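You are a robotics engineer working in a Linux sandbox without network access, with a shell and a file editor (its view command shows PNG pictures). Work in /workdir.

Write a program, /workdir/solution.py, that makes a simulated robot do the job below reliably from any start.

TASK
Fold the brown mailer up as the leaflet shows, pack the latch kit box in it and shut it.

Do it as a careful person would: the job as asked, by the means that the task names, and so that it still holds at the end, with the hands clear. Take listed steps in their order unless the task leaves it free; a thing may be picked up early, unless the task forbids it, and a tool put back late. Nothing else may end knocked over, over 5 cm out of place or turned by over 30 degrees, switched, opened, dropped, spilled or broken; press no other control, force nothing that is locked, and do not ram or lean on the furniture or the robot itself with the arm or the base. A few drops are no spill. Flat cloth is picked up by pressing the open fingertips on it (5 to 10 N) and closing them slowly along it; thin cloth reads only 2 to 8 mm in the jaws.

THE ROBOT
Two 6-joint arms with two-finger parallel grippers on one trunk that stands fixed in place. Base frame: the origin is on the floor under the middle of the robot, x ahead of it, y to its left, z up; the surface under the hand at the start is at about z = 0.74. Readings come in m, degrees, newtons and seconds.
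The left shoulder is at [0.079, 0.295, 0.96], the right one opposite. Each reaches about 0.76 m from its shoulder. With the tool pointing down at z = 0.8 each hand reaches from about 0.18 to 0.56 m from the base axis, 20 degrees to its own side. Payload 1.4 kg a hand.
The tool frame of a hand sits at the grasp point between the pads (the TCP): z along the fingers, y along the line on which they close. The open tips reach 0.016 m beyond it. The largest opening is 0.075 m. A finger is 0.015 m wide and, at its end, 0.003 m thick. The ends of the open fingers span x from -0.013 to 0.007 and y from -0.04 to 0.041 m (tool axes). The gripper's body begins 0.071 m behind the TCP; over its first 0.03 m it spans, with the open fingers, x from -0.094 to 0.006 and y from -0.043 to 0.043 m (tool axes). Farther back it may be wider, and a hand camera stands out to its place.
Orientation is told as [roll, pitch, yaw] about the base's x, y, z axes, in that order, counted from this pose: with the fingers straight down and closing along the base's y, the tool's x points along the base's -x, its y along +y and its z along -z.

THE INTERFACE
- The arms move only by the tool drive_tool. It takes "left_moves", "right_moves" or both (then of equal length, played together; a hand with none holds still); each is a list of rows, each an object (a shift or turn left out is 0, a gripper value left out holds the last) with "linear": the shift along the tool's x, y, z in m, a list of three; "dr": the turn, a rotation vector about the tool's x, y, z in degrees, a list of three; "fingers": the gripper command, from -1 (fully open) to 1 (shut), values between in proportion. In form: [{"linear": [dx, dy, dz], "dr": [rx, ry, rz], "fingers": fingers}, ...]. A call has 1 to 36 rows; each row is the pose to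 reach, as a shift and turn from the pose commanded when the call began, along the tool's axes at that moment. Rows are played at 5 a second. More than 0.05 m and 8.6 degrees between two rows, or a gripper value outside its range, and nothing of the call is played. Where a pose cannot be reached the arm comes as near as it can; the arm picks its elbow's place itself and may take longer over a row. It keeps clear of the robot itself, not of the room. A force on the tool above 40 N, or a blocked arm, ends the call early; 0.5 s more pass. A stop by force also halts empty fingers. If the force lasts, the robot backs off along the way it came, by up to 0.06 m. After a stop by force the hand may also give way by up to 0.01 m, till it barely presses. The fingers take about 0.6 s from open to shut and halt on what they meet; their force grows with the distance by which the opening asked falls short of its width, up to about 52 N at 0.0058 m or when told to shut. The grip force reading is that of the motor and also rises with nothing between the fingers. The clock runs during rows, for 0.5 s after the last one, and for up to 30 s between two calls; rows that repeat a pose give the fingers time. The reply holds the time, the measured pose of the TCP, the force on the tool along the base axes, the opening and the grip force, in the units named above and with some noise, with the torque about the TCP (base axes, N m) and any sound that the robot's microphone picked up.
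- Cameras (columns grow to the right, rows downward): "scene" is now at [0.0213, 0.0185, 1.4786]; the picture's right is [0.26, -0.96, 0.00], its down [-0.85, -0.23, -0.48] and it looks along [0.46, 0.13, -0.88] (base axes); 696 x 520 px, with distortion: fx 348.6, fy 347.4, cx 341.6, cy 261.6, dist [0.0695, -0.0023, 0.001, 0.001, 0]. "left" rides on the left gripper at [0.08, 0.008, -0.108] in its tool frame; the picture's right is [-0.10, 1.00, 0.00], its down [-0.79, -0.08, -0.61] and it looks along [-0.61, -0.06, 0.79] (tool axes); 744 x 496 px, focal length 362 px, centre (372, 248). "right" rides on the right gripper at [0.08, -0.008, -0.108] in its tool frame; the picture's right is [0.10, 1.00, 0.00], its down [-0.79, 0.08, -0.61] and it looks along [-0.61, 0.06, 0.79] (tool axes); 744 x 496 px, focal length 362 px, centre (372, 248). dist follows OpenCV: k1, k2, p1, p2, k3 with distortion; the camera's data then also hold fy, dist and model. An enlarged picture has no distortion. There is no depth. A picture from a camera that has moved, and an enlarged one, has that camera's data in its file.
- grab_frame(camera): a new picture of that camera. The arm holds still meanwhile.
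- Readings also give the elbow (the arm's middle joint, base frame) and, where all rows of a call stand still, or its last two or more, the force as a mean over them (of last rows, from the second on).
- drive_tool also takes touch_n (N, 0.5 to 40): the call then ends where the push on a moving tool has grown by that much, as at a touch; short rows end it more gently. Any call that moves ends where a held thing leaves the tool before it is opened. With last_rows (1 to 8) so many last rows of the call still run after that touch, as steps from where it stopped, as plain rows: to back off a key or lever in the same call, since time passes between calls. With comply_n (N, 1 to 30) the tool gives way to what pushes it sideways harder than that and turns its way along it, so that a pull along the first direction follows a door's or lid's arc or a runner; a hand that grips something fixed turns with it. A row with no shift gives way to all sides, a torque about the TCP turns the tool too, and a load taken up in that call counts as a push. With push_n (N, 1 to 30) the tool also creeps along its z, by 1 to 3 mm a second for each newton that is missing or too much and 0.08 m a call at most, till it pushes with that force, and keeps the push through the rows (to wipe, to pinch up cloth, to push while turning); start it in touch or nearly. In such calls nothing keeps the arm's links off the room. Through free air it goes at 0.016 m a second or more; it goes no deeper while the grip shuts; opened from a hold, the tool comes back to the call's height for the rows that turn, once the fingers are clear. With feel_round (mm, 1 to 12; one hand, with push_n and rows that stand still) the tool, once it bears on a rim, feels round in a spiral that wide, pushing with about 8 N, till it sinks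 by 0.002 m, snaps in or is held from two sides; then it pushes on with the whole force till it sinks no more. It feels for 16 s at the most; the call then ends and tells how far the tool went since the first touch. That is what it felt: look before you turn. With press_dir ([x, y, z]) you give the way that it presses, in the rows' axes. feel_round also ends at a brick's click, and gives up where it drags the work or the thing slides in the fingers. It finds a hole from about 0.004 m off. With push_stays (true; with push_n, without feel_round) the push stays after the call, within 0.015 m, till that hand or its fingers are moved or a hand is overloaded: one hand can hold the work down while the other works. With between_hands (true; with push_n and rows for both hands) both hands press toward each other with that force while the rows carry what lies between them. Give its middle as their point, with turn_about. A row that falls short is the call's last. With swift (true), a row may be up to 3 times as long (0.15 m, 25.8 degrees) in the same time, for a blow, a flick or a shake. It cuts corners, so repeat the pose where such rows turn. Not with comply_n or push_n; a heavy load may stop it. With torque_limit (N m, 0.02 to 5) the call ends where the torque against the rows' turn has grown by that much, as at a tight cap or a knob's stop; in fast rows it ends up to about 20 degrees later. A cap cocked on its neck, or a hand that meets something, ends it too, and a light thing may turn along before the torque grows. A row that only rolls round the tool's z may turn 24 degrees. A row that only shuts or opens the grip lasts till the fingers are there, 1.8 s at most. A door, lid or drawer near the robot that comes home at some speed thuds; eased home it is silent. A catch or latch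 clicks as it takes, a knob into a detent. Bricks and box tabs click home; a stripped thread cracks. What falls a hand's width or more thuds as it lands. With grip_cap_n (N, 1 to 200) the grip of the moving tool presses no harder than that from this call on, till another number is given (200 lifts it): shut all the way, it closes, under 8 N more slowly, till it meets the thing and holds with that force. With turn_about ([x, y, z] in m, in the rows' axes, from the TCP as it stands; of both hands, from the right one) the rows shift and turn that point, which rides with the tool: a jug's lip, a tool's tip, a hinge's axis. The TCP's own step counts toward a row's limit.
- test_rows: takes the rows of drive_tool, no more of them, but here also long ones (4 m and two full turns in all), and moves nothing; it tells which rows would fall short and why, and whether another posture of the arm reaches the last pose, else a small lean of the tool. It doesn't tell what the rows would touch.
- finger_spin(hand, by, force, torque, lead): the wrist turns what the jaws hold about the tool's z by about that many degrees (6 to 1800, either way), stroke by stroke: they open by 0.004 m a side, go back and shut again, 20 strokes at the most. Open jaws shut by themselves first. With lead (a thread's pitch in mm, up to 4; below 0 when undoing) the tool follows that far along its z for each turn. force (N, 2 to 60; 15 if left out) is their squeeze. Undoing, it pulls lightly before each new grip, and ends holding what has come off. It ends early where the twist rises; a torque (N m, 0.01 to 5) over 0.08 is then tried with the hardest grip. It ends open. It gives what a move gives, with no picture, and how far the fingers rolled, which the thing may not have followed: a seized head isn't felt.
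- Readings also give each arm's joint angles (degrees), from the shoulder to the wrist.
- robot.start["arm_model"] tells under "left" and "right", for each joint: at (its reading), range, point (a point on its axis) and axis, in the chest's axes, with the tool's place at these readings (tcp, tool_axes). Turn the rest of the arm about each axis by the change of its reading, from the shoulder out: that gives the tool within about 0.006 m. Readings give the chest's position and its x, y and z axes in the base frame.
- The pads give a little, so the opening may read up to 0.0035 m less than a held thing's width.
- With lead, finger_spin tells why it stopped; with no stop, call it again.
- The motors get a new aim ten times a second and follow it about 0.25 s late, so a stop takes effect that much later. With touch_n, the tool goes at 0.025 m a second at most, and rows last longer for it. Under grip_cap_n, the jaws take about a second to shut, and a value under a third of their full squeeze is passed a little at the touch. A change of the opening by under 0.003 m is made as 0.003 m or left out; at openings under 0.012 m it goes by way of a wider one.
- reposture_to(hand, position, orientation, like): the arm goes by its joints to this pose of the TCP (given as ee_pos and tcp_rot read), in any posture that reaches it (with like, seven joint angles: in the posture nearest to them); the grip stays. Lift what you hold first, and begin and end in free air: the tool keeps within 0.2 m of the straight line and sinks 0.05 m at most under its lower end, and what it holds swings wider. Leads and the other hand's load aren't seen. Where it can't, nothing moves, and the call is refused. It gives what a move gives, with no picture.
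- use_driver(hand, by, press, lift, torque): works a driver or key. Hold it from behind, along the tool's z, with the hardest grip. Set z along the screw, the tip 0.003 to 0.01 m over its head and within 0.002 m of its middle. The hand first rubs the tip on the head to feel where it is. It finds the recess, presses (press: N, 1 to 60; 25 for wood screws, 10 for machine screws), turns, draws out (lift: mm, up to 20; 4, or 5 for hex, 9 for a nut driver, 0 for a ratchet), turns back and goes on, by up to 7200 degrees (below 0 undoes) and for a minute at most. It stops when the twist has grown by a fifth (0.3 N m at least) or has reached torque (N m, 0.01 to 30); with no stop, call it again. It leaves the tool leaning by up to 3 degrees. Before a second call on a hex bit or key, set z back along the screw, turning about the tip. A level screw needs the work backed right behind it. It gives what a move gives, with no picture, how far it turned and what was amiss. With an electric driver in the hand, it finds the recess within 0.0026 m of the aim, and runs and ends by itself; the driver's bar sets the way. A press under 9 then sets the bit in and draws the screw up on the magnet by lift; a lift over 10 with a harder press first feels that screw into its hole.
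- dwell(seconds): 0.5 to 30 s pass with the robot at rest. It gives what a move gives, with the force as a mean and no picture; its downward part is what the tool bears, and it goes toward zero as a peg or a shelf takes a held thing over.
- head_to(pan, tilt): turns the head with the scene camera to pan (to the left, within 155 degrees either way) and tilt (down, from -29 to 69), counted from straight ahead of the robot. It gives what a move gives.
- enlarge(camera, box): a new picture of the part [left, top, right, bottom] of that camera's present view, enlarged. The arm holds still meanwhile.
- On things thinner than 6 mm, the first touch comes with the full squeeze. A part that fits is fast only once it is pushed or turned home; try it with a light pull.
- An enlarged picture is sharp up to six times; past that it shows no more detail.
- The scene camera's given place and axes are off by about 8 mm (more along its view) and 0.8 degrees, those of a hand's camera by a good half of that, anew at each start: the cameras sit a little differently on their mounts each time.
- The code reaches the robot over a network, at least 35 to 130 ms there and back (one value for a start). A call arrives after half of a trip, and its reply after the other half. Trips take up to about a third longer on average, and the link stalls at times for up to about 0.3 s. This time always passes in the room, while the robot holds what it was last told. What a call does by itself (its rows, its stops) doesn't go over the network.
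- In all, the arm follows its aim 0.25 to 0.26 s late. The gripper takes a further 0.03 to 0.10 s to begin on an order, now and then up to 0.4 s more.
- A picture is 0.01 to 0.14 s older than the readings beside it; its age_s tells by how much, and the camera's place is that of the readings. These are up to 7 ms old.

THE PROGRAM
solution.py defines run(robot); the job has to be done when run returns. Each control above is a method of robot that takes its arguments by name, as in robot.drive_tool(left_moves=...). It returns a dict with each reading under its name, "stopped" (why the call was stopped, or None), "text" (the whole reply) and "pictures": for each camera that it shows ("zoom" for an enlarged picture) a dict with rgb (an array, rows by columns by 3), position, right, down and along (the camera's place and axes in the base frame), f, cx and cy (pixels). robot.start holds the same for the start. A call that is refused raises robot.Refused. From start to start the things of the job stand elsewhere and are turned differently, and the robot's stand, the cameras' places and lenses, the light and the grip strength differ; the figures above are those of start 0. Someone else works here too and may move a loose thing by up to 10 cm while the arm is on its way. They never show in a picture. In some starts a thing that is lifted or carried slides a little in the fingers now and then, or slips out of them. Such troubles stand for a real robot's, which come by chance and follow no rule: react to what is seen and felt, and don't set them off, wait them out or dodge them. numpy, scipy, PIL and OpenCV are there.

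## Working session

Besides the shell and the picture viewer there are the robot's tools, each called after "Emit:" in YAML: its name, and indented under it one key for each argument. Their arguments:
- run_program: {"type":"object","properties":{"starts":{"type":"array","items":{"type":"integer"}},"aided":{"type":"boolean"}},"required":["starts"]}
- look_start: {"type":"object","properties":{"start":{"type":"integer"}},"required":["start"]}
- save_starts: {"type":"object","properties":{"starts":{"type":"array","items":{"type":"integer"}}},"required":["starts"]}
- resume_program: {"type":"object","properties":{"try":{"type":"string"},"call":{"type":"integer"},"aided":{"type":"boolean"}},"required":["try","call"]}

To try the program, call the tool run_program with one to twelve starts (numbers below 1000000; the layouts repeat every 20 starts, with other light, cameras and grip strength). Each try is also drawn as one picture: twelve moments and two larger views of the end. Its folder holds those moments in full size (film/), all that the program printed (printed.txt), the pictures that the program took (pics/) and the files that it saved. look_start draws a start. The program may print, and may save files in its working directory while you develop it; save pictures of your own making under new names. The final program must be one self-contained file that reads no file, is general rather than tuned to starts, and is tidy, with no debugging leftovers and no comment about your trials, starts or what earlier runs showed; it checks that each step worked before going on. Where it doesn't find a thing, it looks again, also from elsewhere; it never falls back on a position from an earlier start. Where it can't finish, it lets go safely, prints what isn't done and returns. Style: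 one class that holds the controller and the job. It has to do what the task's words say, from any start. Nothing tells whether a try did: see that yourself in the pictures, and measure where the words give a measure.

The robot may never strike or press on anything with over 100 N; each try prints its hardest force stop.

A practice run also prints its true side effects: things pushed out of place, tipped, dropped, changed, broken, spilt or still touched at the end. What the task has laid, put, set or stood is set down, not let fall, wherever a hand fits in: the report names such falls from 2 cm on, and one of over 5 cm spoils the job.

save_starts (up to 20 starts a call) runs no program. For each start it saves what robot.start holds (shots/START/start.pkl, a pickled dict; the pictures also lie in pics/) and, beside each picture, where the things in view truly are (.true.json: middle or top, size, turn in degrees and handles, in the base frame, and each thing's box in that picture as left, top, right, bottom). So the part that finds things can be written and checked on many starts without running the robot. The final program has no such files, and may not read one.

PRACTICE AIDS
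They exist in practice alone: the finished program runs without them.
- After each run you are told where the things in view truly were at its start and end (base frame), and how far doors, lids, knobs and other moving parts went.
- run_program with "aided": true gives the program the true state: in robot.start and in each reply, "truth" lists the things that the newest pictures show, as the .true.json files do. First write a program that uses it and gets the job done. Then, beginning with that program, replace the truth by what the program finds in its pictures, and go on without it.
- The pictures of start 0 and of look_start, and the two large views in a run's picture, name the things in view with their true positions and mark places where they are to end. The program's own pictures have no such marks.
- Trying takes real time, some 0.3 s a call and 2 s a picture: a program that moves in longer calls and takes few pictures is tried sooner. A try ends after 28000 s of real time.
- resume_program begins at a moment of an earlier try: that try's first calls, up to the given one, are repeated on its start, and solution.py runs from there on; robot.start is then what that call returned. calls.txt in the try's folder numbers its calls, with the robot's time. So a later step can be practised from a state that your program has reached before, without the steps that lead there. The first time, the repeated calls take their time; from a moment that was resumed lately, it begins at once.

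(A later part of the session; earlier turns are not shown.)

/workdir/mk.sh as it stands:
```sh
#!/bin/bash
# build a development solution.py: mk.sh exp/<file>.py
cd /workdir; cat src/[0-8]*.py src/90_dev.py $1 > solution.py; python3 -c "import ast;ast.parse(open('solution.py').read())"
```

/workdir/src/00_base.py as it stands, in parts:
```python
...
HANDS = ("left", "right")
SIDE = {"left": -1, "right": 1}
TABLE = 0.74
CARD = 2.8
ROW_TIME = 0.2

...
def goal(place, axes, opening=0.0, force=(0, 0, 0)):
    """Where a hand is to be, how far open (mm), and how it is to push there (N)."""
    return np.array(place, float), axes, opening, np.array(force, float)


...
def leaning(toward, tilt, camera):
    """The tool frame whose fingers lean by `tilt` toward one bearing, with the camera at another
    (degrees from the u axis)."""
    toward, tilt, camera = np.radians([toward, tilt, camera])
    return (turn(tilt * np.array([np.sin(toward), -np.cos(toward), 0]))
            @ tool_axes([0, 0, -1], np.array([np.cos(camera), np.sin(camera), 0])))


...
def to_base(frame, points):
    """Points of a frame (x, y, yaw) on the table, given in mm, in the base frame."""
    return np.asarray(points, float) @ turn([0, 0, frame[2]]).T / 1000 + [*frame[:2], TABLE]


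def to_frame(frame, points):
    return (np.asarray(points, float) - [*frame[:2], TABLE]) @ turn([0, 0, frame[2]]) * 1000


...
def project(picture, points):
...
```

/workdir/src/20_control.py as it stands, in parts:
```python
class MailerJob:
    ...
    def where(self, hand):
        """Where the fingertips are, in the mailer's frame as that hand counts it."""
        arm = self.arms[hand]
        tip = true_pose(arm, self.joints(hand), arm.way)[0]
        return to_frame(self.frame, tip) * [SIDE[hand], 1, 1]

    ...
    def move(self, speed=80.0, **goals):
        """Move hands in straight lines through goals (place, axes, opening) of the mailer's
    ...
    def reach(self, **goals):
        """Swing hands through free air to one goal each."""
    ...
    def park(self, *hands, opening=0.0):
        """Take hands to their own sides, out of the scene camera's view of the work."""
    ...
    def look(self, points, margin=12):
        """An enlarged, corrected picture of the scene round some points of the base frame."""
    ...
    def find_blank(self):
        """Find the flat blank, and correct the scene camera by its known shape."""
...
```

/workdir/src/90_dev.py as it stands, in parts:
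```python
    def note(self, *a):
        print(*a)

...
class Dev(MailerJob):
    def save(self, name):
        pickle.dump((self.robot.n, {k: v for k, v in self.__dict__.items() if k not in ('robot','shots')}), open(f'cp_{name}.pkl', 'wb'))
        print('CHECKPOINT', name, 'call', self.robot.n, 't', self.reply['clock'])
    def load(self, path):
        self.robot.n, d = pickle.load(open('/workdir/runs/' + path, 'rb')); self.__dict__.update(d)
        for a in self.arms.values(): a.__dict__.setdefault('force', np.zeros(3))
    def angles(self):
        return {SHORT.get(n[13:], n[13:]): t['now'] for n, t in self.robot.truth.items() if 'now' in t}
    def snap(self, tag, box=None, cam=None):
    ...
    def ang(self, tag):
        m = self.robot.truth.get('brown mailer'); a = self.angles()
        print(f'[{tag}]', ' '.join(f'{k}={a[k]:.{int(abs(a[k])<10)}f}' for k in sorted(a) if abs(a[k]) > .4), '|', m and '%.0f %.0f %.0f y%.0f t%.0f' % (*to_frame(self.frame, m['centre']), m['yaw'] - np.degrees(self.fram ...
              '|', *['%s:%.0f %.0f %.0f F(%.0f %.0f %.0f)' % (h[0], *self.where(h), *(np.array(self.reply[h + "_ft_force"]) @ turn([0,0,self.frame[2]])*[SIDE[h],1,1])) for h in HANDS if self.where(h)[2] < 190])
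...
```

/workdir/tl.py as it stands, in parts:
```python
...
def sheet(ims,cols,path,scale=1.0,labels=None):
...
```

```bash
cd /workdir && cat exp/s6.py; echo ------; cat exp/s7.py; echo -----; cat exp/s5.py; echo ----; cat exp/cal.py; cat tl.py; ls start0/pics pics v | head -60
```

```text
def experiment(j):
    j.load('017_start12/cp_side.pkl')
    op=40
    def at(a,F,V):
        t=np.radians(a); n=np.array([np.cos(t),0,-np.sin(t)]); up=np.array([np.sin(t),0,np.cos(t)])
        return low(np.array([-90,V,1])-54*n,O(0,10-a*.5,-90),op,F*n+up*min(a/15,1.3))
    for V,top in ((-85,20),(-85,30),(85,40)):
        L=O(0,10,-90); F=4.5
        j.move(left=[low((-170,V*1.2,70),L,op),low((-160,V,30),L,op),low((-153,V,8),L,op)])
        j.move(speed=20,left=[low((-153,V,1),L,op,(0,0,-2)),low((-144,V,1),L,op,(0,0,-2)),low((-144,V,1),L,op,(F,0,-2))]); j.ang('push')
        j.move(speed=20,left=[at(a,F,V) for a in range(5,top//2+1,5)]); j.ang(f'half')
        j.move(speed=20,left=[at(a,F,V) for a in range(top//2+5,top+1,5)]); j.ang(f'lift{top}')
        j.move(speed=20,left=[at(a,F*(a-top+20)/20,V) for a in range(top-5,top-21,-5)]+[low((-160,V,top-15),L,op)]); j.snap(f'off')
        j.move(left=[low((-170,V*1.2,90),L,op)])
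    L=O(0,50,-90)
    def pt(a):
        t=np.radians(a); return (-93.2-45*np.cos(t)-3*np.sin(t),0,1.4+45*np.sin(t)-3*np.cos(t))
    j.move(speed=100,left=[G((-260,0,90),L),G((-250,0,10),L),G((-200,0,10),L),G(pt(30),L)]); j.ang('30')
    last=30
    for a in (50,70,90,110,130):
        j.move(speed=40,left=[G(pt(b),L) for b in range(last,a+1,10)]); j.ang(f'to{a}')
        last=max(10,a-60)
        j.move(speed=40,left=[G(pt(b),L) for b in range(a-10,last-1,-10)]); j.ang(f'back{a}')
    for k in range(2):
        j.reply=j.robot.dwell(seconds=20); j.snap('dwell')
------
def experiment(j):
    j.load('017_start12/cp_side.pkl')
    L=O(0,50,-90)
    def pt(a):
        t=np.radians(a); return (-93.2-48*np.cos(t)-4*np.sin(t),0,1.4+48*np.sin(t)-4*np.cos(t))
    def g(a):
        t=np.radians(a); return G(pt(a),L,0,(2.5*np.sin(t),0,2.5*np.cos(t)))
    OFF=[G((-150,0,60),L),G((-200,0,60),L)]
    j.move(speed=100,left=[G((-250,0,10),L),G((-200,0,12),L),G((-150,0,35),L)]); j.ang('30')
    for a,wait in ((70,0),(90,0),(90,0),(90,30),(110,0),(130,0),(130,30),(150,0),(170,0),(170,10)):
        j.move(speed=60,left=[G((-170,0,40),L)]+[g(b) for b in range(50,a+1,10)]); j.ang(f'to{a}')
        if wait: j.reply=j.robot.dwell(seconds=wait)
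        j.move(speed=60,left=[G(pt(b),L) for b in range(a-10,49,-10)]+[G((-190,0,40),L)]); j.ang(f'   back{a} {wait}')
    for k in range(3):
        j.reply=j.robot.dwell(seconds=30); j.ang('dwell')
-----
def experiment(j):
    j.load('007_start12/cp_cal.pkl')
    H=O(180,45,0); L=O(0,10,-90); f=(0,0,-16); op=40
    goto(j,right=((70,0,100),H,0),left=((-235,0,100),L,0))
    j.move(right=[G((70,0,10),H)])
    j.move(speed=30,right=[G((70,0,3.5),H),G((70,0,3.5),H,0,f)])
    def at(h,F):
        a=h/100
        return low((-223.5+h*h/230,0,h+1),O(0,10-np.degrees(a)*.3,-90),op,(F*np.cos(a*.6),0,-F*np.sin(a*.6)+min(h/5,1)))
    for F,top in ((3,15),(4,25),(6,40),(6,60)):
        j.move(left=[low((-240,0,30),L,op),low((-232,0,8),L,op)])
        j.move(speed=20,left=[low((-232,0,1),L,op,(0,0,-2)),low((-224,0,1),L,op,(0,0,-2)),low((-224,0,1),L,op,(F,0,-2))]); j.ang('push')
        j.move(speed=20,left=[at(h,F) for h in range(5,top+1,5)]); j.ang(f'lift{top}')
        j.move(speed=20,left=[at(h,F) for h in range(top-5,top//2-1,-5)]); j.ang(f'half')
        j.move(speed=20,left=[at(h,1+(F-1)*h/top*2) for h in range(top//10*5,0,-5)]+[at(5,0),low((-235,0,6),L,op)]); j.ang(f'off')
    L=O(0,55,-90); op=40
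    j.move(left=[low((-245,0,10),L,op)])
    j.move(speed=20,left=[low((-235,0,2),L,op,(0,0,-1)),low((-205,0,2),L,op,(0,0,-1))]); j.ang('under')
    j.move(speed=30,left=[low((-190,0,45),L,op)]); j.snap('up45')
    j.move(speed=30,left=[low((-160,0,75),L,op)]); j.snap('up75')
    j.move(speed=60,left=[low((-200,0,45),L,op),low((-250,0,30),L,op)]); j.snap('off')
    j.save('side')
----
def experiment(j):
    j.park(*HANDS, opening=75)
    t=time.process_time(); j.find_blank(); print(j.frame*[1000,1000,57.3], j.scene_error*1000, time.process_time()-t)
    for h in HANDS:
        t=time.process_time(); print(j.calibrate(h), j.arms[h].error*1000, time.process_time()-t); j.park(h)
    j.save('cal')
    j.snap('flat')
import numpy as np, pickle, cv2, glob, json, sys
from PIL import Image
def sheet(ims,cols,path,scale=1.0,labels=None):
    out=[]
    for i,im in enumerate(ims):
        im=np.ascontiguousarray(im)
        if scale!=1: im=cv2.resize(im,None,fx=scale,fy=scale,interpolation=cv2.INTER_AREA)
        else: im=im.copy()
        if labels: 
            cv2.putText(im,str(labels[i]),(4,16),0,0.5,(0,0,0),3); cv2.putText(im,str(labels[i]),(4,16),0,0.5,(255,255,0),1)
        out.append(im)
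    h=max(i.shape[0] for i in out); w=max(i.shape[1] for i in out)
    rows=(len(out)+cols-1)//cols
    S=np.zeros((rows*h,cols*w,3),np.uint8)
    for i,im in enumerate(out): S[i//cols*h:i//cols*h+im.shape[0],i%cols*w:i%cols*w+im.shape[1]]=im
    Image.fromarray(S).save(path)
def gam(im,g=0.6): return (255*(im/255.)**g).astype(np.uint8)
pics:

start0/pics:
000_left.json
000_left.png
000_right.json
000_right.png
000_scene.json
000_scene.png

v:
a.png
all0.png
all1.png
all2.png
all3.png
leaf.png
```

View /workdir/start0/pics/000_scene.png

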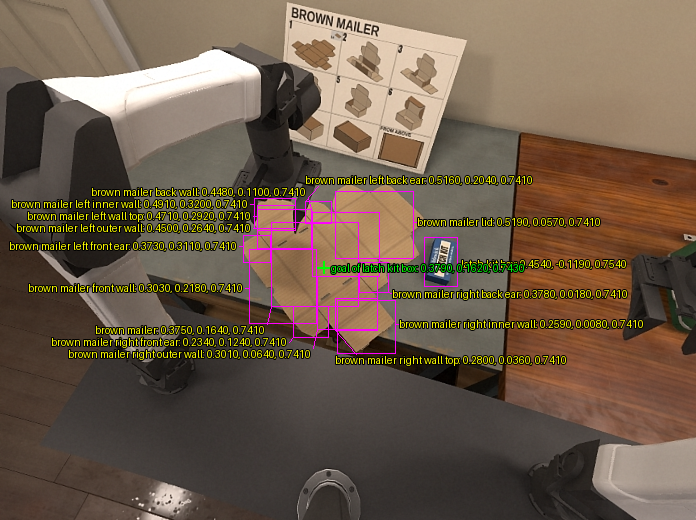

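View /workdir/v/leaf.png

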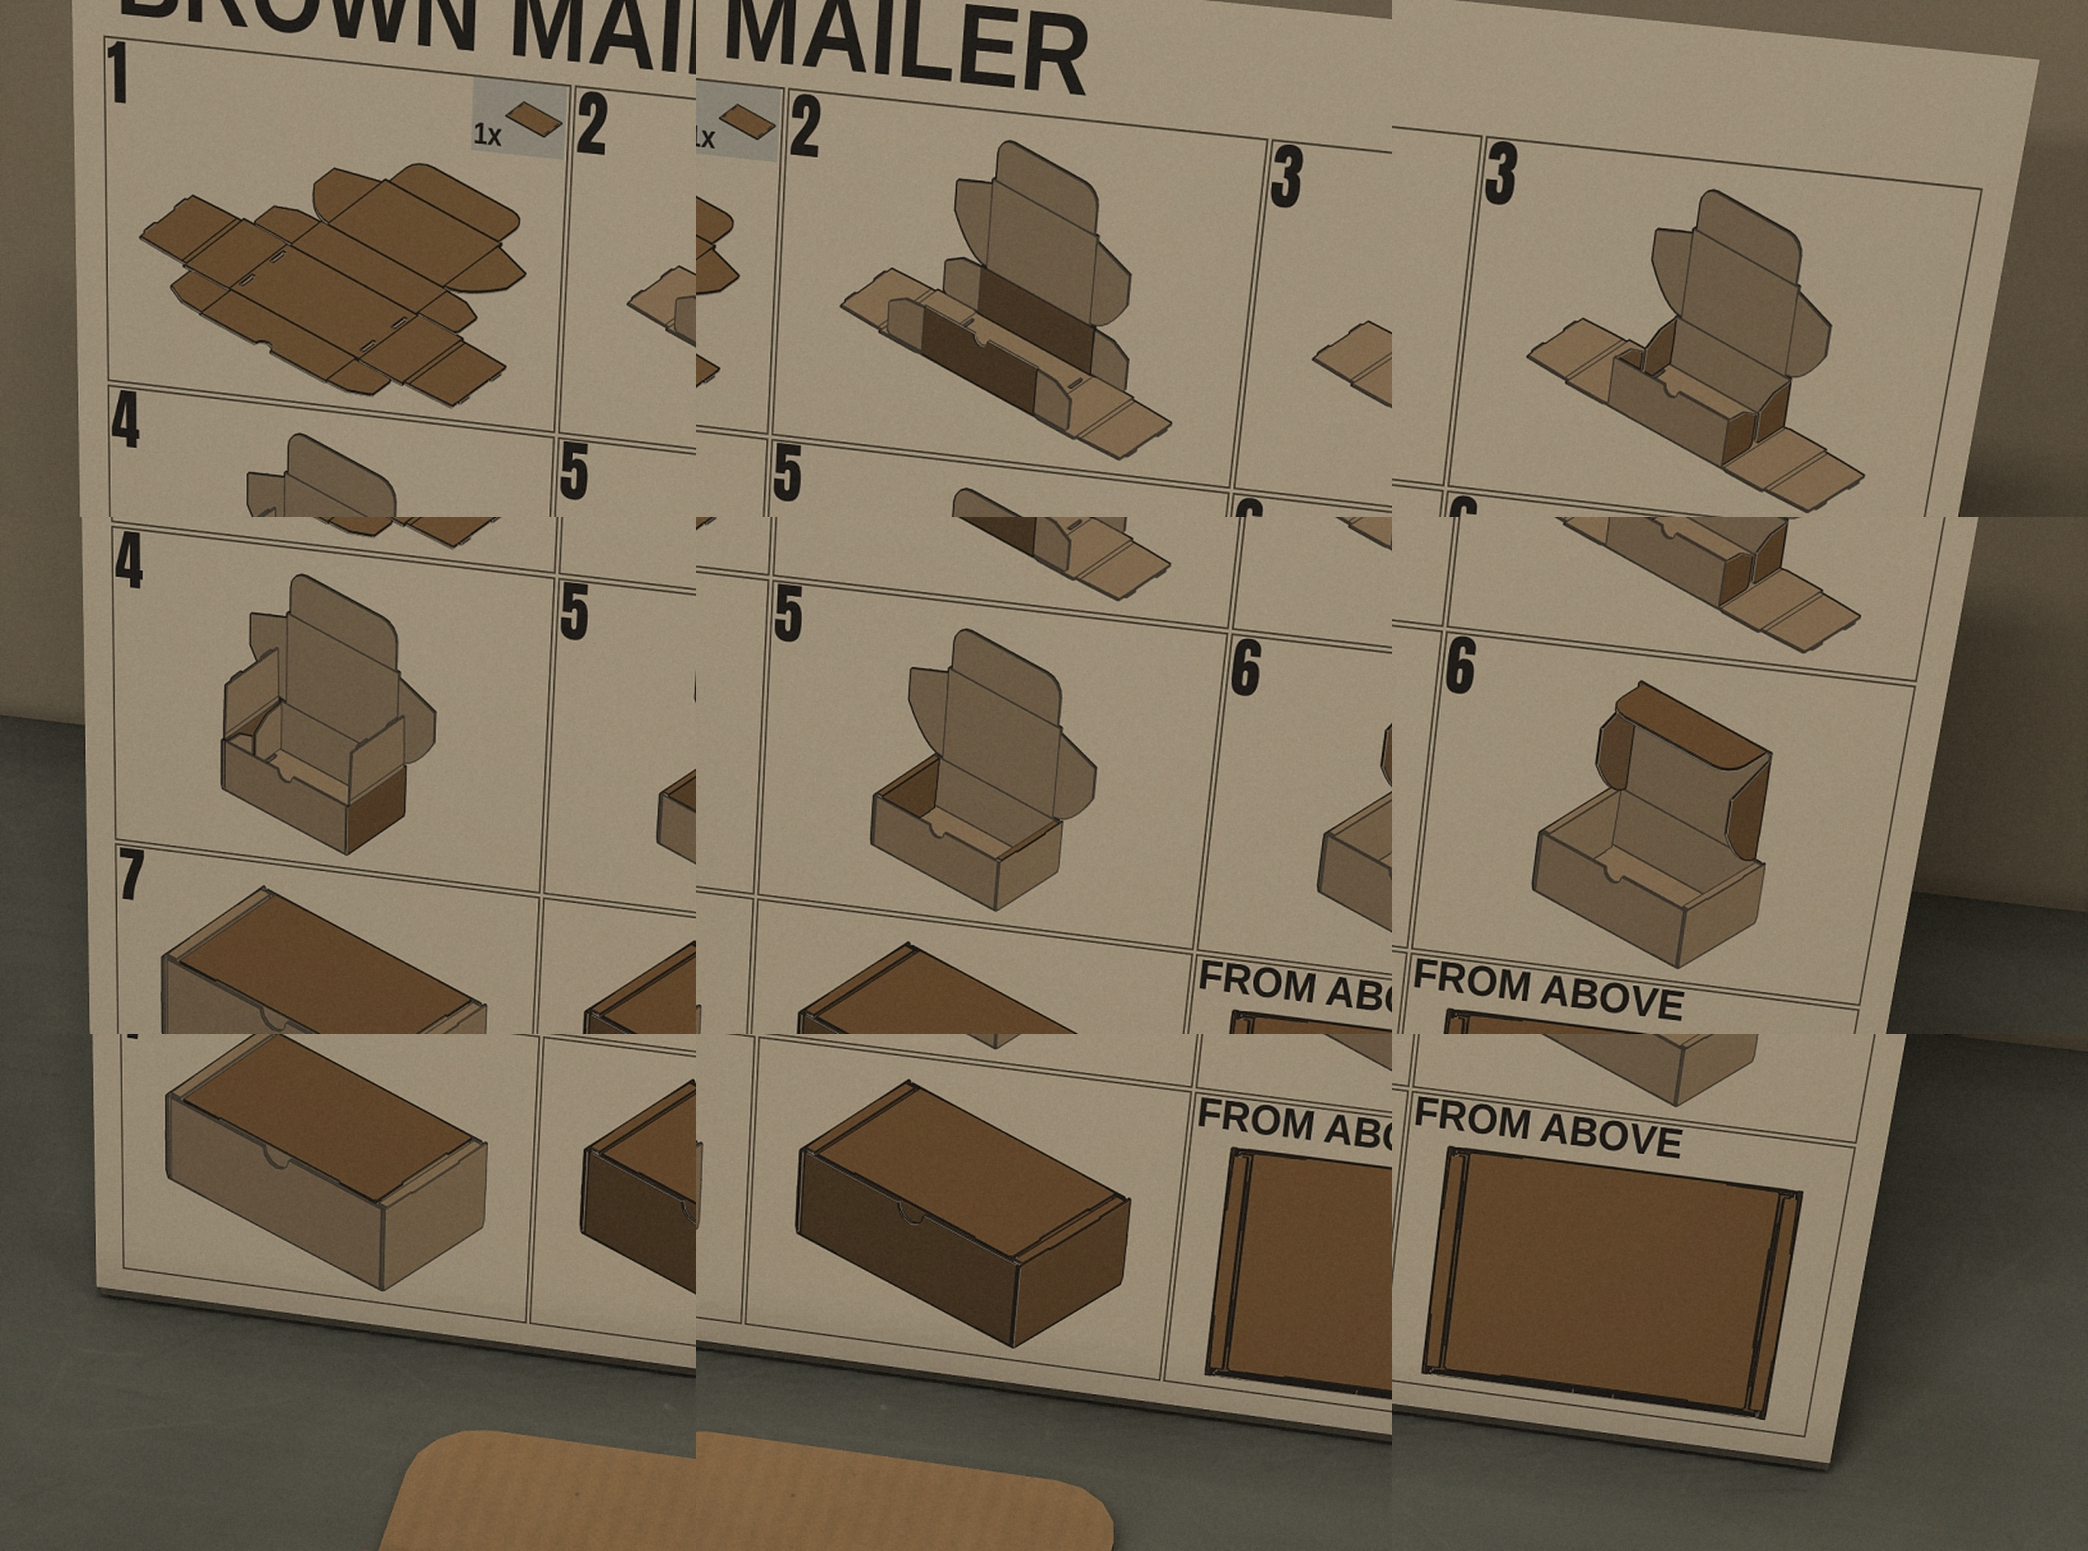

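```bash
cd /workdir && python3 - <<'E'
import json,glob
for n in range(20):
    f=glob.glob(f'shots/{n}/pics/*scene*.true.json')[0]
    T=json.load(open(f))
    T=T if isinstance(T,list) else T.get('things',T)
    if n==12:
        for t in T: print(t)
E
tail -30 runs/019_start12/printed.txt; ls runs/019_start12
```

```text
{'name': 'brown mailer', 'centre': [0.387, 0.031, 0.741], 'size': [0.186, 0.118, 0.003], 'yaw': -98.0, 'tilt': 0, 'foot_top_z': [0.74, 0.743], 'box': [237, 250, 304, 300]}
{'name': 'latch kit box', 'centre': [0.384, -0.291, 0.754], 'size': [0.104, 0.05, 0.028], 'yaw': -95.0, 'tilt': 0, 'foot_top_z': [0.74, 0.768], 'box': [346, 222, 382, 248]}
{'name': 'brown mailer inside', 'top': [0.391, 0.03, 0.743], 'size': [0.142, 0.091], 'yaw': -98.0}
{'name': 'brown mailer left front ear', 'centre': [0.316, 0.159, 0.741], 'handles': [[0.323, 0.179, 0.741]], 'moves': 'turns', 'axis': [0.99, -0.15, 0.0], 'pivot': [0.31, 0.133, 0.741], 'now': -0.0, 'shut_open': [90.0, 0.0], 'box': [222, 300, 245, 322]}
{'name': 'brown mailer front wall', 'centre': [0.298, 0.044, 0.741], 'moves': 'turns', 'axis': [0.15, 0.99, 0.0], 'pivot': [0.329, 0.039, 0.741], 'now': 0.0, 'shut_open': [90.0, 0.0], 'box': [241, 283, 308, 321]}
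{'name': 'brown mailer left outer wall', 'centre': [0.405, 0.154, 0.741], 'moves': 'turns', 'axis': [0.99, -0.15, 0.0], 'pivot': [0.401, 0.123, 0.741], 'now': -0.0, 'shut_open': [90.0, 0.0], 'box': [213, 266, 241, 307]}
{'name': 'brown mailer left wall top', 'centre': [0.411, 0.189, 0.741], 'moves': 'turns', 'axis': [0.99, -0.15, 0.0], 'pivot': [0.41, 0.185, 0.741], 'now': 0.0, 'shut_open': [90.0, 0.0], 'box': [212, 270, 218, 306]}
{'name': 'brown mailer left inner wall', 'centre': [0.416, 0.223, 0.741], 'handles': [[0.419, 0.246, 0.741]], 'moves': 'turns', 'axis': [0.99, -0.15, 0.0], 'pivot': [0.411, 0.192, 0.741], 'now': 0.0, 'shut_open': [90.0, 0.0], 'box': [189, 271, 215, 311]}
{'name': 'brown mailer left back ear', 'centre': [0.492, 0.132, 0.741], 'handles': [[0.491, 0.154, 0.741]], 'moves': 'turns', 'axis': [0.99, -0.15, 0.0], 'pivot': [0.49, 0.106, 0.741], 'now': 0.0, 'shut_open': [90.0, 0.0], 'box': [217, 250, 231, 268]}
{'name': 'brown mailer back wall', 'centre': [0.477, 0.017, 0.741], 'moves': 'turns', 'axis': [-0.15, -0.99, 0.0], 'pivot': [0.445, 0.022, 0.741], 'now': -0.0, 'shut_open': [90.0, 0.0], 'box': [236, 234, 295, 263]}
{'name': 'brown mailer right front ear', 'centre': [0.282, -0.071, 0.741], 'handles': [[0.282, -0.092, 0.741]], 'moves': 'turns', 'axis': [-0.99, 0.15, 0.0], 'pivot': [0.283, -0.045, 0.741], 'now': -0.0, 'shut_open': [90.0, 0.0], 'box': [303, 280, 325, 302]}
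{'name': 'brown mailer right outer wall', 'centre': [0.369, -0.093, 0.741], 'moves': 'turns', 'axis': [-0.99, 0.15, 0.0], 'pivot': [0.373, -0.062, 0.741], 'now': -0.0, 'shut_open': [90.0, 0.0], 'box': [296, 245, 325, 283]}
{'name': 'brown mailer right wall top', 'centre': [0.363, -0.127, 0.741], 'moves': 'turns', 'axis': [-0.99, 0.15, 0.0], 'pivot': [0.364, -0.124, 0.741], 'now': 0.0, 'shut_open': [90.0, 0.0], 'box': [315, 246, 326, 277]}
{'name': 'brown mailer right back ear', 'centre': [0.458, -0.097, 0.741], 'handles': [[0.451, -0.117, 0.741]], 'moves': 'turns', 'axis': [-0.99, 0.15, 0.0], 'pivot': [0.464, -0.072, 0.741], 'now': 0.0, 'shut_open': [90.0, 0.0], 'box': [291, 233, 311, 249]}
{'name': 'brown mailer left lid wing', 'centre': [0.581, 0.108, 0.741], 'handles': [[0.596, 0.129, 0.741]], 'moves': 'turns', 'axis': [0.99, -0.15, 0.0], 'pivot': [0.575, 0.086, 0.741], 'now': 0.0, 'shut_open': [90.0, 0.0], 'box': [221, 220, 237, 246]}
{'name': 'brown mailer lid', 'centre': [0.564, 0.004, 0.741], 'moves': 'turns', 'axis': [-0.15, -0.99, 0.0], 'pivot': [0.508, 0.013, 0.741], 'now': -0.0, 'shut_open': [90.0, 0.0], 'box': [233, 207, 288, 246]}
[30] iL=7.9 oL=33 tL=14 | -9 -4 1 y-0 t0 | l:-156 -1 34 F(-2 2 0) r:76 -6 -1 F(0 0 17)
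[to70] iL=2.1 oL=69 tL=6.3 | -9 -4 1 y-0 t0 | l:-114 -2 45 F(-3 2 -1) r:76 -6 -1 F(1 -0 18)
[   back70 0] iL=2.4 oL=31 tL=6.7 | -9 -4 1 y-0 t0 | l:-188 1 41 F(1 -2 -0) r:76 -6 -1 F(1 1 18)
[to90] iL=2.1 oL=92 tL=6.4 | -9 -4 1 y-0 t0 | l:-95 -2 49 F(-3 1 -1) r:76 -6 -1 F(0 -0 17)
[   back90 0] iL=2.2 oL=43 tL=6.6 | -9 -4 1 y-0 t0 | l:-189 0 41 F(1 -3 1) r:76 -6 -1 F(3 -1 17)
[to90] iL=2.1 oL=92 tL=6.4 | -9 -4 1 y-0 t0 | l:-95 -2 49 F(-2 2 -1) r:76 -6 -1 F(1 1 19)
[   back90 0] iL=2.2 oL=45 tL=6.6 | -9 -4 1 y-0 t0 | l:-189 1 41 F(2 -1 1) r:76 -6 -1 F(2 1 18)
[to90] iL=2.0 oL=92 tL=6.3 | -9 -4 1 y-0 t0 | l:-95 -3 49 F(-2 2 -1) r:76 -6 -1 F(-0 0 18)
[   back90 30] iL=2.0 oL=52 tL=6.3 | -9 -4 1 y-0 t0 | l:-189 0 42 F(1 -3 1) r:76 -6 -1 F(1 0 17)
[to110] iL=1.9 oL=112 tL=6.2 | -9 -4 1 y-0 t0 | l:-78 -3 47 F(-2 2 -0) r:76 -6 -1 F(1 1 18)
[   back110 0] iL=1.9 oL=56 tL=6.2 | -9 -4 1 y-0 t0 | l:-189 -0 41 F(1 -3 -0) r:76 -6 -1 F(2 0 18)
[to130] iL=1.9 oL=129 tL=6.2 | -9 -4 1 y-0 t0 | l:-65 -3 40 F(-1 -1 2) r:76 -6 -1 F(1 1 18)
[   back130 0] iL=1.9 oL=64 tL=6.2 | -9 -4 1 y-0 t0 | l:-189 0 41 F(1 -1 -1) r:76 -6 -1 F(1 -0 16)
[to130] iL=1.9 oL=129 tL=6.2 | -9 -4 1 y-0 t0 | l:-65 -3 40 F(-2 -0 -0) r:76 -6 -1 F(1 0 18)
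[   back130 30] iL=1.9 oL=77 tL=6.1 | -9 -4 1 y-0 t0 | l:-189 1 40 F(2 -1 0) r:76 -6 -1 F(2 0 18)
[to150] iL=1.9 oL=141 tL=6.1 | -9 -4 1 y-0 t0 | l:-58 -4 33 F(-4 -1 6) r:76 -6 -1 F(1 -0 17)
[   back150 0] iL=1.9 oL=80 tL=6.1 | -9 -4 1 y-0 t0 | l:-189 1 41 F(1 -2 1) r:76 -6 -1 F(1 0 18)
[to170] iL=1.9 oL=142 tL=6.1 | -9 -4 1 y-0 t0 | l:-56 -3 32 F(-11 -3 12) r:76 -6 -1 F(0 1 17)
[   back170 0] iL=1.9 oL=82 tL=6.1 | -9 -4 1 y-0 t0 | l:-189 0 41 F(1 -1 1) r:76 -6 -1 F(1 0 18)
[to170] iL=1.9 oL=142 tL=6.1 | -9 -4 1 y-0 t0 | l:-55 -3 32 F(-10 -3 12) r:76 -6 -1 F(1 0 17)
[   back170 10] iL=1.9 oL=84 tL=6.1 | -8 -4 1 y-0 t0 | l:-189 0 40 F(0 -1 1) r:76 -6 -1 F(3 0 18)
[dwell] iL=1.8 oL=84 tL=6.1 | -8 -4 1 y-0 t0 | l:-191 1 40 F(1 -0 2) r:76 -6 -1 F(1 -0 18)
[dwell] iL=1.8 oL=84 tL=6.1 | -8 -4 1 y-0 t0 | l:-191 1 40 F(1 -1 0) r:76 -6 -1 F(1 1 17)
[dwell] iL=1.8 oL=84 tL=6.0 | -9 -4 1 y-0 t0 | l:-191 1 39 F(0 -0 -0) r:76 -6 -1 F(1 1 17)
calls.txt
film
film.png
pics
printed.txt
solution.py
```

```bash
cd /workdir && cat > o.py <<'E'
from tl import *
ims=[]
for n in range(20):
    T=json.load(open(glob.glob(f'shots/{n}/pics/*scene*.true.json')[0])); T=T if isinstance(T,list) else T['things']
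    S=pickle.load(open(f'shots/{n}/start.pkl','rb')); im=S['pictures']['scene']['rgb']
    k=[t for t in T if t['name']=='latch kit box']; m=[t for t in T if t['name']=='brown mailer']
    if not k: print(n,'no kit'); continue
    k=k[0]; b=k['box']; cx,cy=(b[0]+b[2])//2,(b[1]+b[3])//2
    print(n,k['centre'][:2],k['yaw'],m and (m[0]['centre'][:2],m[0]['yaw']))
    ims.append(im[cy-45:cy+45,cx-45:cx+45])
sheet(ims,7,'v/a.png',2.2)
E
python3 o.py
```

```text
0 [0.454, -0.119] -2.0 ([0.375, 0.164], -127.0)
1 [0.332, -0.182] 139.0 ([0.339, 0.136], -118.0)
2 [0.363, -0.219] -92.0 ([0.313, 0.126], -106.0)
3 [0.387, -0.187] 91.0 ([0.416, 0.082], -129.0)
4 [0.471, -0.062] -18.0 ([0.409, 0.23], -115.0)
5 [0.516, -0.066] -153.0 ([0.37, 0.253], -64.0)
6 [0.469, -0.056] -29.0 ([0.331, 0.208], -55.0)
7 [0.466, -0.005] -45.0 ([0.33, 0.276], -106.0)
8 [0.403, -0.169] -32.0 ([0.363, 0.203], -103.0)
9 [0.556, -0.176] -65.0 ([0.45, 0.2], -90.0)
10 [0.464, -0.164] -104.0 ([0.302, 0.144], -108.0)
11 [0.434, -0.168] 79.0 ([0.313, 0.13], -78.0)
12 [0.384, -0.291] -95.0 ([0.387, 0.031], -98.0)
13 [0.332, -0.242] 89.0 ([0.364, 0.087], -69.0)
14 [0.418, -0.141] 0.0 ([0.351, 0.176], -109.0)
15 [0.458, -0.194] 18.0 ([0.348, 0.159], -112.0)
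16 [0.458, -0.151] 152.0 ([0.41, 0.073], -113.0)
17 [0.335, -0.055] -1.0 ([0.34, 0.262], -97.0)
18 [0.469, -0.128] 17.0 ([0.341, 0.207], -84.0)
19 [0.369, -0.063] 115.0 ([0.359, 0.238], -71.0)
```

View /workdir/v/a.png

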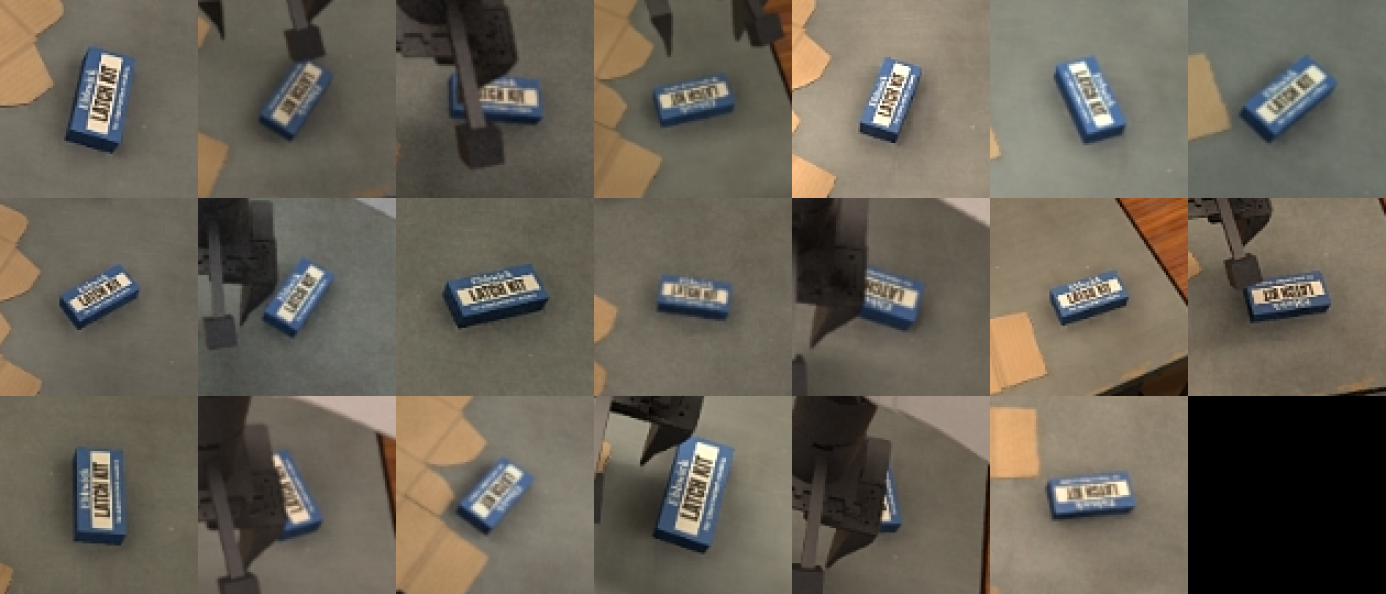

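```bash
cd /workdir && cat > src/05_kit.py <<'E'
def kit_corners(frame):
    return to_base(frame, [(u * KIT[0] / 2, v * KIT[1] / 2, w * KIT[2])
                           for u in (-1, 1) for v in (-1, 1) for w in (0, 1)])


def fit_kit(picture, near=(0.42, -0.15)):
    """The frame of the blue patch whose outline is that of the kit box, or None."""
    rgb = cv2.GaussianBlur(picture["rgb"].astype(np.float32), (0, 0), 0.8)
    blue = ((rgb[..., 2] - rgb[..., 0]) / (rgb.sum(2) + 30) > 0.15).astype(np.uint8)
    scale = picture["f"] / 750
    blue = cv2.morphologyEx(blue, cv2.MORPH_CLOSE, np.ones((int(12 * scale) | 1,) * 2, np.uint8))
    bearings = np.radians(np.arange(0, 360, 10))
    bearings = np.array([np.cos(bearings), np.sin(bearings)])
    best = (2.5 * scale, None)
    for outline in cv2.findContours(blue, cv2.RETR_EXTERNAL, cv2.CHAIN_APPROX_SIMPLE)[0]:
        if not 2000 < cv2.contourArea(cv2.convexHull(outline)) / scale ** 2 < 20000:
            continue
        extent = (outline[:, 0] @ bearings).max(0)
        for yaw in np.radians([0, 45, 90, 135]):
            fit = least_squares(
                lambda x: (project(picture, kit_corners(x)) @ bearings).max(0) - extent - scale,
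                [*near, yaw], x_scale=[0.01, 0.01, 0.2], max_nfev=25)
            best = min(best, (np.sqrt(np.mean(fit.fun ** 2)), fit.x), key=lambda b: b[0])
    return best[1]


E
sed -i 's/^ROW_TIME = 0.2/KIT = (104.0, 50.0, 28.0)\nROW_TIME = 0.2/' src/00_base.py
cat > o.py <<'E'
from geo import *
import time
for n in range(20):
    T=json.load(open(glob.glob(f'shots/{n}/pics/*scene*.true.json')[0])); T=T if isinstance(T,list) else T['things']
    S=pickle.load(open(f'shots/{n}/start.pkl','rb')); p=S['pictures']['scene']
    k=[t for t in T if t['name']=='latch kit box'][0]
    t=time.time(); f=fit_kit(p)
    print(n, None if f is None else ((f[:2]-k['centre'][:2])*1000, round((np.degrees(f[2])-k['yaw']+90)%180-90,1)), round(time.time()-t,2))
E
python3 o.py; cat ov.py
```

```text
0 None 0.02
1 None 0.01
2 None 0.01
3 None 0.01
4 None 0.01
5 None 0.03
6 None 0.03
7 None 0.03
8 None 0.01
9 None 0.03
10 None 0.01
11 None 0.01
12 None 0.01
13 None 0.01
14 None 0.01
15 None 0.01
16 None 0.01
17 None 0.01
18 None 0.01
19 None 0.01
from tl import *
exec(open('src/00_base.py').read())
ims=[];lab=[]
for s in range(20):
    st=pickle.load(open(f'shots/{s}/start.pkl','rb')); p=st['pictures']['scene']
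    c=.003
    y,x=np.meshgrid(np.arange(.7,-.5,-c),np.arange(.9,.1,-c))
    im=sample(p['rgb'],project(p,np.stack([x,y,np.full_like(x,TABLE)],-1))); im=gam(im,.7).copy()
    for gx in (.2,.3,.4,.5,.6,.7,.8): cv2.line(im,(0,int((.9-gx)/c)),(8,int((.9-gx)/c)),(255,0,0),1)
    P=lambda q:(int((.7-q[1])/c),int((.9-q[0])/c))
    cv2.polylines(im,[np.array([P(q) for q in to_base((.39,0.03,-np.pi/2),lifted(BLANK,0))])],True,(0,255,0),1)
    ims.append(im); lab.append(s)
sheet(ims,4,'v/a.png',1,lab)
```

```bash
cd /workdir && cat > o2.py <<'E'
from geo import *
S=pickle.load(open(f'shots/0/start.pkl','rb')); p=S['pictures']['scene']
rgb = cv2.GaussianBlur(p["rgb"].astype(np.float32), (0, 0), 0.8)
b=((rgb[..., 2] - rgb[..., 0]) / (rgb.sum(2) + 30))
print((b[232:290:3,422:462:2]*100).astype(int)); print(p['f'])
E
python3 o2.py
```

```text
[[ -4  -5  -5  -4  -4  -4  -4  -4  -4  -4  -4  -4  -4  -4  -4  -5  -5  -5  -5  -5]
 [ -4  -4  -4  -4  -4  -4  -3  -3  -3  -4  -4  -4  -4  -5  -5  -5  -5  -5  -5  -5]
 [ -4  -4  -4  -4  -4  -3   2  12  13   9   3   0  -1  -2  -3  -4  -5  -5  -5  -5]
 [ -4  -4  -4  -4  -4   0  13  19  20   9  -2  -2  -1   1   6   8   4   0  -4  -5]
 [ -4  -4  -5  -5  -3   6  17  20  19   1  -6  -8  -8  -6   2  18  18   6  -3  -4]
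 [ -4  -5  -5  -4  -1  11  14  12   9   0 -11 -10 -10  -5   5   9  13   3  -3  -4]
 [ -4  -4  -5  -4   1  15  11   5   3  -4  -9  -8 -10  -1   8   7  12   1  -4  -4]
 [ -5  -4  -5  -3   6  16   9   4   0  -5  -7  -9  -8   2   9  10  10  -1  -4  -4]
 [ -4  -4  -4  -1  12  14   6   5  -1  -9 -12 -10  -5   5   9  12   7  -2  -4  -4]
 [ -4  -4  -4   1  13   8   3   3  -4  -9  -7 -10  -2   7   6  12   3  -3  -4  -4]
 [ -4  -4  -3   6  11   6   5   0  -8  -9  -9  -7   0   8   8  11   0  -4  -4  -4]
 [ -5  -4  -1  12  14   9   6  -1 -11 -10  -9  -6   2   7  11   8  -2  -4  -4  -4]
 [ -4  -4   1  16  19  19  10  -4  -8  -7  -9  -3   6   6  11   4  -3  -4  -4  -4]
 [ -4  -3   7  17  19  18   3  -6  -8  -8  -8  -1  11  11  12   1  -3  -4  -4  -4]
 [ -4  -1  11  16  18  17   5  -2  -5  -7  -6   2  11  12  11   0  -4  -4  -4  -4]
 [ -4   0  16  22  23  24  22  18  13   8   6  13  19  18   7  -2  -4  -4  -4  -4]
 [ -4  -2   1   6  12  17  20  21  22  23  24  23  20  14   2  -3  -4  -4  -4  -4]
 [ -4  -4  -4  -4  -3  -2   0   1   5  10  15  18  13   1  -3  -4  -4  -4  -4  -4]
 [ -4  -4  -4  -4  -4  -4  -4  -3  -3  -3  -2  -1  -2  -3  -4  -4  -4  -4  -4  -4]
 [ -4  -4  -4  -4  -4  -4  -4  -4  -4  -4  -4  -4  -4  -4  -4  -4  -4  -4  -4  -4]]
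348.6
```

```bash
cd /workdir && python3 - <<'E'
s=open('src/05_kit.py').read()
s=s.replace('''    blue = ((rgb[..., 2] - rgb[..., 0]) / (rgb.sum(2) + 30) > 0.15).astype(np.uint8)
''','''    tint = (rgb[..., 2] - rgb[..., 0]) / (rgb.sum(2) + 30)
    blue = (tint > np.percentile(tint, 70) + 0.08).astype(np.uint8)
''').replace("int(12 * scale)","int(16 * scale)").replace("- extent - scale","- extent - 0.5")
open('src/05_kit.py','w').write(s)
E
python3 o.py
```

```text
0 (array([10.4, 18. ]), np.float64(1.1)) 0.03
1 (array([-2.9, 10.5]), np.float64(-2.5)) 0.02
2 None 0.04
3 (array([ 5. , 15.2]), np.float64(-0.5)) 0.02
4 (array([10.4,  3.5]), np.float64(0.1)) 0.02
5 (array([8.1, 3.8]), np.float64(1.2)) 0.02
6 (array([-9.6,  6.6]), np.float64(0.2)) 0.03
7 (array([26.8, -2.2]), np.float64(-1.1)) 0.02
8 (array([ 2.8, -5.4]), np.float64(-0.7)) 0.02
9 (array([9.6, 5.4]), np.float64(-0.4)) 0.02
10 (array([2.1, 2.4]), np.float64(1.0)) 0.02
11 None 0.03
12 (array([7.2, 3.9]), np.float64(-1.2)) 0.05
13 (array([ 1.9, 10.4]), np.float64(3.9)) 0.02
14 (array([ 18.4, -12.9]), np.float64(1.5)) 0.02
15 None 0.03
16 (array([14.9, -4. ]), np.float64(-1.3)) 0.03
17 (array([-12.8, -15.8]), np.float64(0.6)) 0.02
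18 None 0.01
19 (array([ 0.4, -9.7]), np.float64(-0.6)) 0.02
```

```bash
cd /workdir && cat > src/30_prepare.py <<'E'
    # ---- Making room ----

    def find_kit(self):
        """The kit box's frame, from a wide picture and a close one."""
        area = [(x, y, TABLE) for x in (0.2, 0.75) for y in (-0.5, 0.4)]
        frame = fit_kit(self.look(np.array(area)))
        if frame is not None:
            frame = fit_kit(self.look(kit_corners(frame), 25), frame[:2])
        return frame

    def over_kit(self, frame, height, opening):
        """The right hand's goal above a kit box at `frame`, its jaws across the short side."""
        place = to_frame(self.frame, to_base(frame, (0, 0, height)))
        axes = leaning(0, 0, np.degrees(frame[2] - self.frame[2]))
        return goal(place + axes[:, 0] * 7, axes, opening)

    def drag(self, target):
        """Slide the flat blank to a frame, under two fingertips."""
        start, self.frame = self.frame, target
        axes = leaning(180, 35, 0)

        def spot(hand, share, w, force=0.0):
            place = to_base(start + share * (target - start), (70 * SIDE[hand], 20, w))
            return goal(to_frame(target, place) * [SIDE[hand], 1, 1], axes, 0, (0, 0, -force))

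        self.reach(**{hand: spot(hand, 0, 90) for hand in HANDS})
        self.move(**{hand: [spot(hand, 0, 12)] for hand in HANDS})
        self.move(30, **{hand: [spot(hand, 0, 3), spot(hand, 0, 3, 5)] for hand in HANDS})
        self.note("pressed")
        self.move(50, **{hand: [spot(hand, share, 3, 5) for share in (0.25, 0.5, 0.75, 1)]
                         for hand in HANDS})
        self.note("dragged")
        ends = {hand: spot(hand, 1, 3, 5) for hand in HANDS}
        for hand, end in ends.items():
            end[0][:2] += (end[0] - self.where(hand))[:2]
        self.move(30, **{hand: [end] for hand, end in ends.items()})
        self.note("trimmed")
        self.move(30, **{hand: [spot(hand, 1, 3), spot(hand, 1, 12)] for hand in HANDS})
        self.move(**{hand: [spot(hand, 1, 90)] for hand in HANDS})

E
python3 - <<'E'
s=open('/workdir/src/90_dev.py').read()
s=s.replace("    def angles(self):","    def note(self, tag, *a):\n        if a: print(tag, *a)\n        elif tag[0] == '!': self.snap(tag[1:])\n        else: self.ang(tag)\n    def angles(self):")
open('/workdir/src/90_dev.py','w').write(s)
E
cat > exp/d1.py <<'E'
def experiment(j):
    j.load('007_start12/cp_cal.pkl')
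    k=j.find_kit(); print('kit',k*[1000,1000,57.3])
    k[2]=(k[2]+np.pi/2+1.2)%np.pi-np.pi/2-1.2+np.pi*0
    if np.cos(k[2]+2.5)<0: k[2]+=np.pi
    j.reach(right=j.over_kit(k,100,75)); j.move(right=[j.over_kit(k,8,75)]); j.ang('down')
    j.move(right=[j.over_kit(k,8,0)],grip_cap_n=30); print(j.reply['right_opening'],j.reply['right_grasp_force'])
    p=np.array([.55,-.22,-np.pi/2-.5])
    j.move(right=[j.over_kit(k,50,0),j.over_kit(p,50,0),j.over_kit(p,14,0)]); j.ang('over'); print(j.reply['right_opening'],j.reply['right_grasp_force'])
    j.move(20,right=[j.over_kit(p,8,0)]); j.ang('set')
    j.move(right=[j.over_kit(p,8,75),j.over_kit(p,100,75)],grip_cap_n=200)
    j.park('right'); print('kit',j.find_kit()*[1000,1000,57.3])
    j.drag(np.array([.36,.03,-np.pi/2])); j.park(*HANDS); j.snap('after')
    j.find_blank(); print(j.frame*[1000,1000,57.3], j.scene_error*1000); j.snap('after')
    j.save('sq')
E
./mk.sh exp/d1.py
```

```text
(no output)
```

Emit:
resume_program:
  try: "007_start12"
  call: 47
  aided: true

```text
start 12: the program ran to its end; ended at 101 s after 23 calls; force stops 0; side effects: none; picture: runs/020_start12/film.png
truly, at the start (base frame, m): brown mailer middle [0.387, 0.031, 0.741], turned -98.0 degrees; latch kit box middle [0.384, -0.291, 0.754], turned -95.0 degrees; brown mailer inside top [0.391, 0.03, 0.743], turned -98.0 degrees; brown mailer left front ear middle [0.316, 0.159, 0.741], turned to -0.0 degrees (shut 90.0, open 0.0); brown mailer front wall middle [0.298, 0.044, 0.741], turned to 0.0 degrees (shut 90.0, open 0.0); brown mailer left outer wall middle [0.405, 0.154, 0.741], turned to -0.0 degrees (shut 90.0, open 0.0); brown mailer left wall top middle [0.411, 0.189, 0.741], turned to 0.0 degrees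 (shut 90.0, open 0.0); brown mailer left inner wall middle [0.416, 0.223, 0.741], turned to 0.0 degrees (shut 90.0, open 0.0); brown mailer left back ear middle [0.492, 0.132, 0.741], turned to 0.0 degrees (shut 90.0, open 0.0); brown mailer back wall middle [0.477, 0.017, 0.741], turned to -0.0 degrees (shut 90.0, open 0.0); brown mailer right front ear middle [0.282, -0.071, 0.741], turned to -0.0 degrees (shut 90.0, open 0.0); brown mailer right outer wall middle [0.369, -0.093, 0.741], turned to -0.0 degrees (shut 90.0, open 0.0); brown mailer right wall top middle [0.363, -0.127, 0.741], turned to 0.0 degrees (shut 90.0, open 0.0); brown mailer right back ear middle [0.458, -0.097, 0.741], turned to 0.0 degrees (shut 90.0, open 0.0); brown mailer left lid wing middle [0.581, 0.108, 0.741], turned to 0.0 degrees (shut 90.0, open 0.0); brown mailer lid middle [0.564, 0.004, 0.741], turned to -0.0 degrees (shut 90.0, open 0.0)
truly, at the end (base frame, m): brown mailer middle [0.374, 0.037, 0.741], turned -96.0 degrees; latch kit box middle [0.544, -0.211, 0.754], turned -119.0 degrees; brown mailer inside top [0.378, 0.036, 0.743], turned -96.0 degrees; brown mailer left inner wall middle [0.394, 0.23, 0.742], turned to -0.0 degrees (shut 90.0, open 0.0); brown mailer left front ear middle [0.297, 0.162, 0.742], turned to 0.0 degrees (shut 90.0, open 0.0); brown mailer left wall top middle [0.391, 0.196, 0.742], turned to -0.0 degrees (shut 90.0, open 0.0); brown mailer right inner wall middle [0.354, -0.156, 0.742], turned to -0.0 degrees (shut 90.0, open 0.0); brown mailer left outer wall middle [0.387, 0.161, 0.742], turned to 0.0 degrees (shut 90.0, open 0.0); brown mailer right wall top middle [0.358, -0.122, 0.742], turned to 0.0 degrees (shut 90.0, open 0.0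); brown mailer right outer wall middle [0.361, -0.087, 0.742], turned to 0.0 degrees (shut 90.0, open 0.0); brown mailer right front ear middle [0.274, -0.07, 0.742], turned to 0.0 degrees (shut 90.0, open 0.0); brown mailer left back ear middle [0.475, 0.143, 0.742], turned to 0.0 degrees (shut 90.0, open 0.0)
truly, parts that move: brown mailer left front ear turns from 90 (shut) to 0 (open) degrees: -0 at the start, -0 to -0 on the way, 0 at the end; brown mailer front wall turns from 90 (shut) to 0 (open) degrees: 0 at the start, 0 to 0.1 on the way, 0.1 at the end; brown mailer left outer wall turns from 90 (shut) to 0 (open) degrees: -0 at the start, -0 to -0 on the way, 0 at the end; brown mailer left wall top turns from 90 (shut) to 0 (open) degrees: 0 at the start, 0 to 0 on the way, -0 at the end; brown mailer left inner wall turns from 90 (shut) to 0 (open) degrees: 0 at the start, 0 to 0 on the way, -0 at the end; brown mailer left back ear turns from 90 (shut) to 0 (open) degrees: 0 at the start, 0 to 0 on the way, 0 at the end; brown mailer back wall turns from 90 (shut) to 0 (open) degrees: -0 at the start, -0 to -0 on the way, -0 at the end; brown mailer right front ear turns from 90 (shut) to 0 (open) degrees: -0 at the start, -0 to -0 on the way, 0 at the end
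kit [ 385.2 -299.7   84.8]
[down]  | -9 -4 1 y1 t0 | r:326 42 7 F(0 0 1)
0.0497 30.5
[over]  | -9 -4 1 y1 t0 | r:221 192 11 F(-1 2 -1)
0.0497 31.0
[set]  | -9 -4 1 y1 t0 | r:222 190 5 F(0 0 2)
kit [ 545.6 -220.9   60.7]
[pressed]  | -1 27 1 y-8 t0 | l:60 60 4 F(0 0 7) r:84 36 2 F(1 0 8)
[dragged]  | -3 20 1 y-7 t0 | l:70 34 4 F(-2 3 2) r:79 30 3 F(-1 2 3)
[trimmed]  | -7 15 1 y-6 t0 | l:74 21 4 F(-1 4 2) r:74 24 3 F(3 2 5)
[after]  | -7 14 1 y-6 t0 |
[377.2  27.6 -96.2] [  0.3   0.3  -2.4 -17.4   6.    0.2]
[after]  | -9 -4 1 y0 t0 |
CHECKPOINT sq call 70 t 100.1
```

```bash
cd /workdir && cat > exp/d2.py <<'E'
def experiment(j):
    j.load('020_start12/cp_sq.pkl')
    def drag(target,U,V,F,tilt,op):
        start, j.frame = j.frame, target
        axes = leaning(180, tilt, 0)
        def spot(hand, share, w, force=0.0):
            place = to_base(start + share * (target - start), (U * SIDE[hand], V, w))
            return goal(to_frame(target, place) * [SIDE[hand], 1, 1], axes, op, (0, 0, -force))
        j.reach(**{hand: spot(hand, 0, 60) for hand in HANDS})
        j.move(**{hand: [spot(hand, 0, 12)] for hand in HANDS})
        j.move(30, **{hand: [spot(hand, 0, 3), spot(hand, 0, 3, F)] for hand in HANDS}); j.ang('pressed')
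        j.move(50, **{hand: [spot(hand, share, 3, F) for share in (0.25, 0.5, 0.75, 1)] for hand in HANDS}); j.ang('dragged')
        j.move(30, **{hand: [spot(hand, 1, 3), spot(hand, 1, 12)] for hand in HANDS})
        j.move(**{hand: [spot(hand, 1, 60)] for hand in HANDS}); j.snap(f'U{U} F{F} op{op}')
        m=j.robot.truth['brown mailer']; j.frame=np.array([m['centre'][0]+.003,m['centre'][1]-.009,np.radians(m['yaw'])])
    A=np.array([.35,.15,-2.0]); B=np.array([.36,.03,-np.pi/2])
    drag(A,140,20,8,25,0); drag(B,190,20,4,25,0); drag(A,140,20,8,10,70); drag(B,190,20,10,25,0)
E
./mk.sh exp/d2.py
```

```text
(no output)
```

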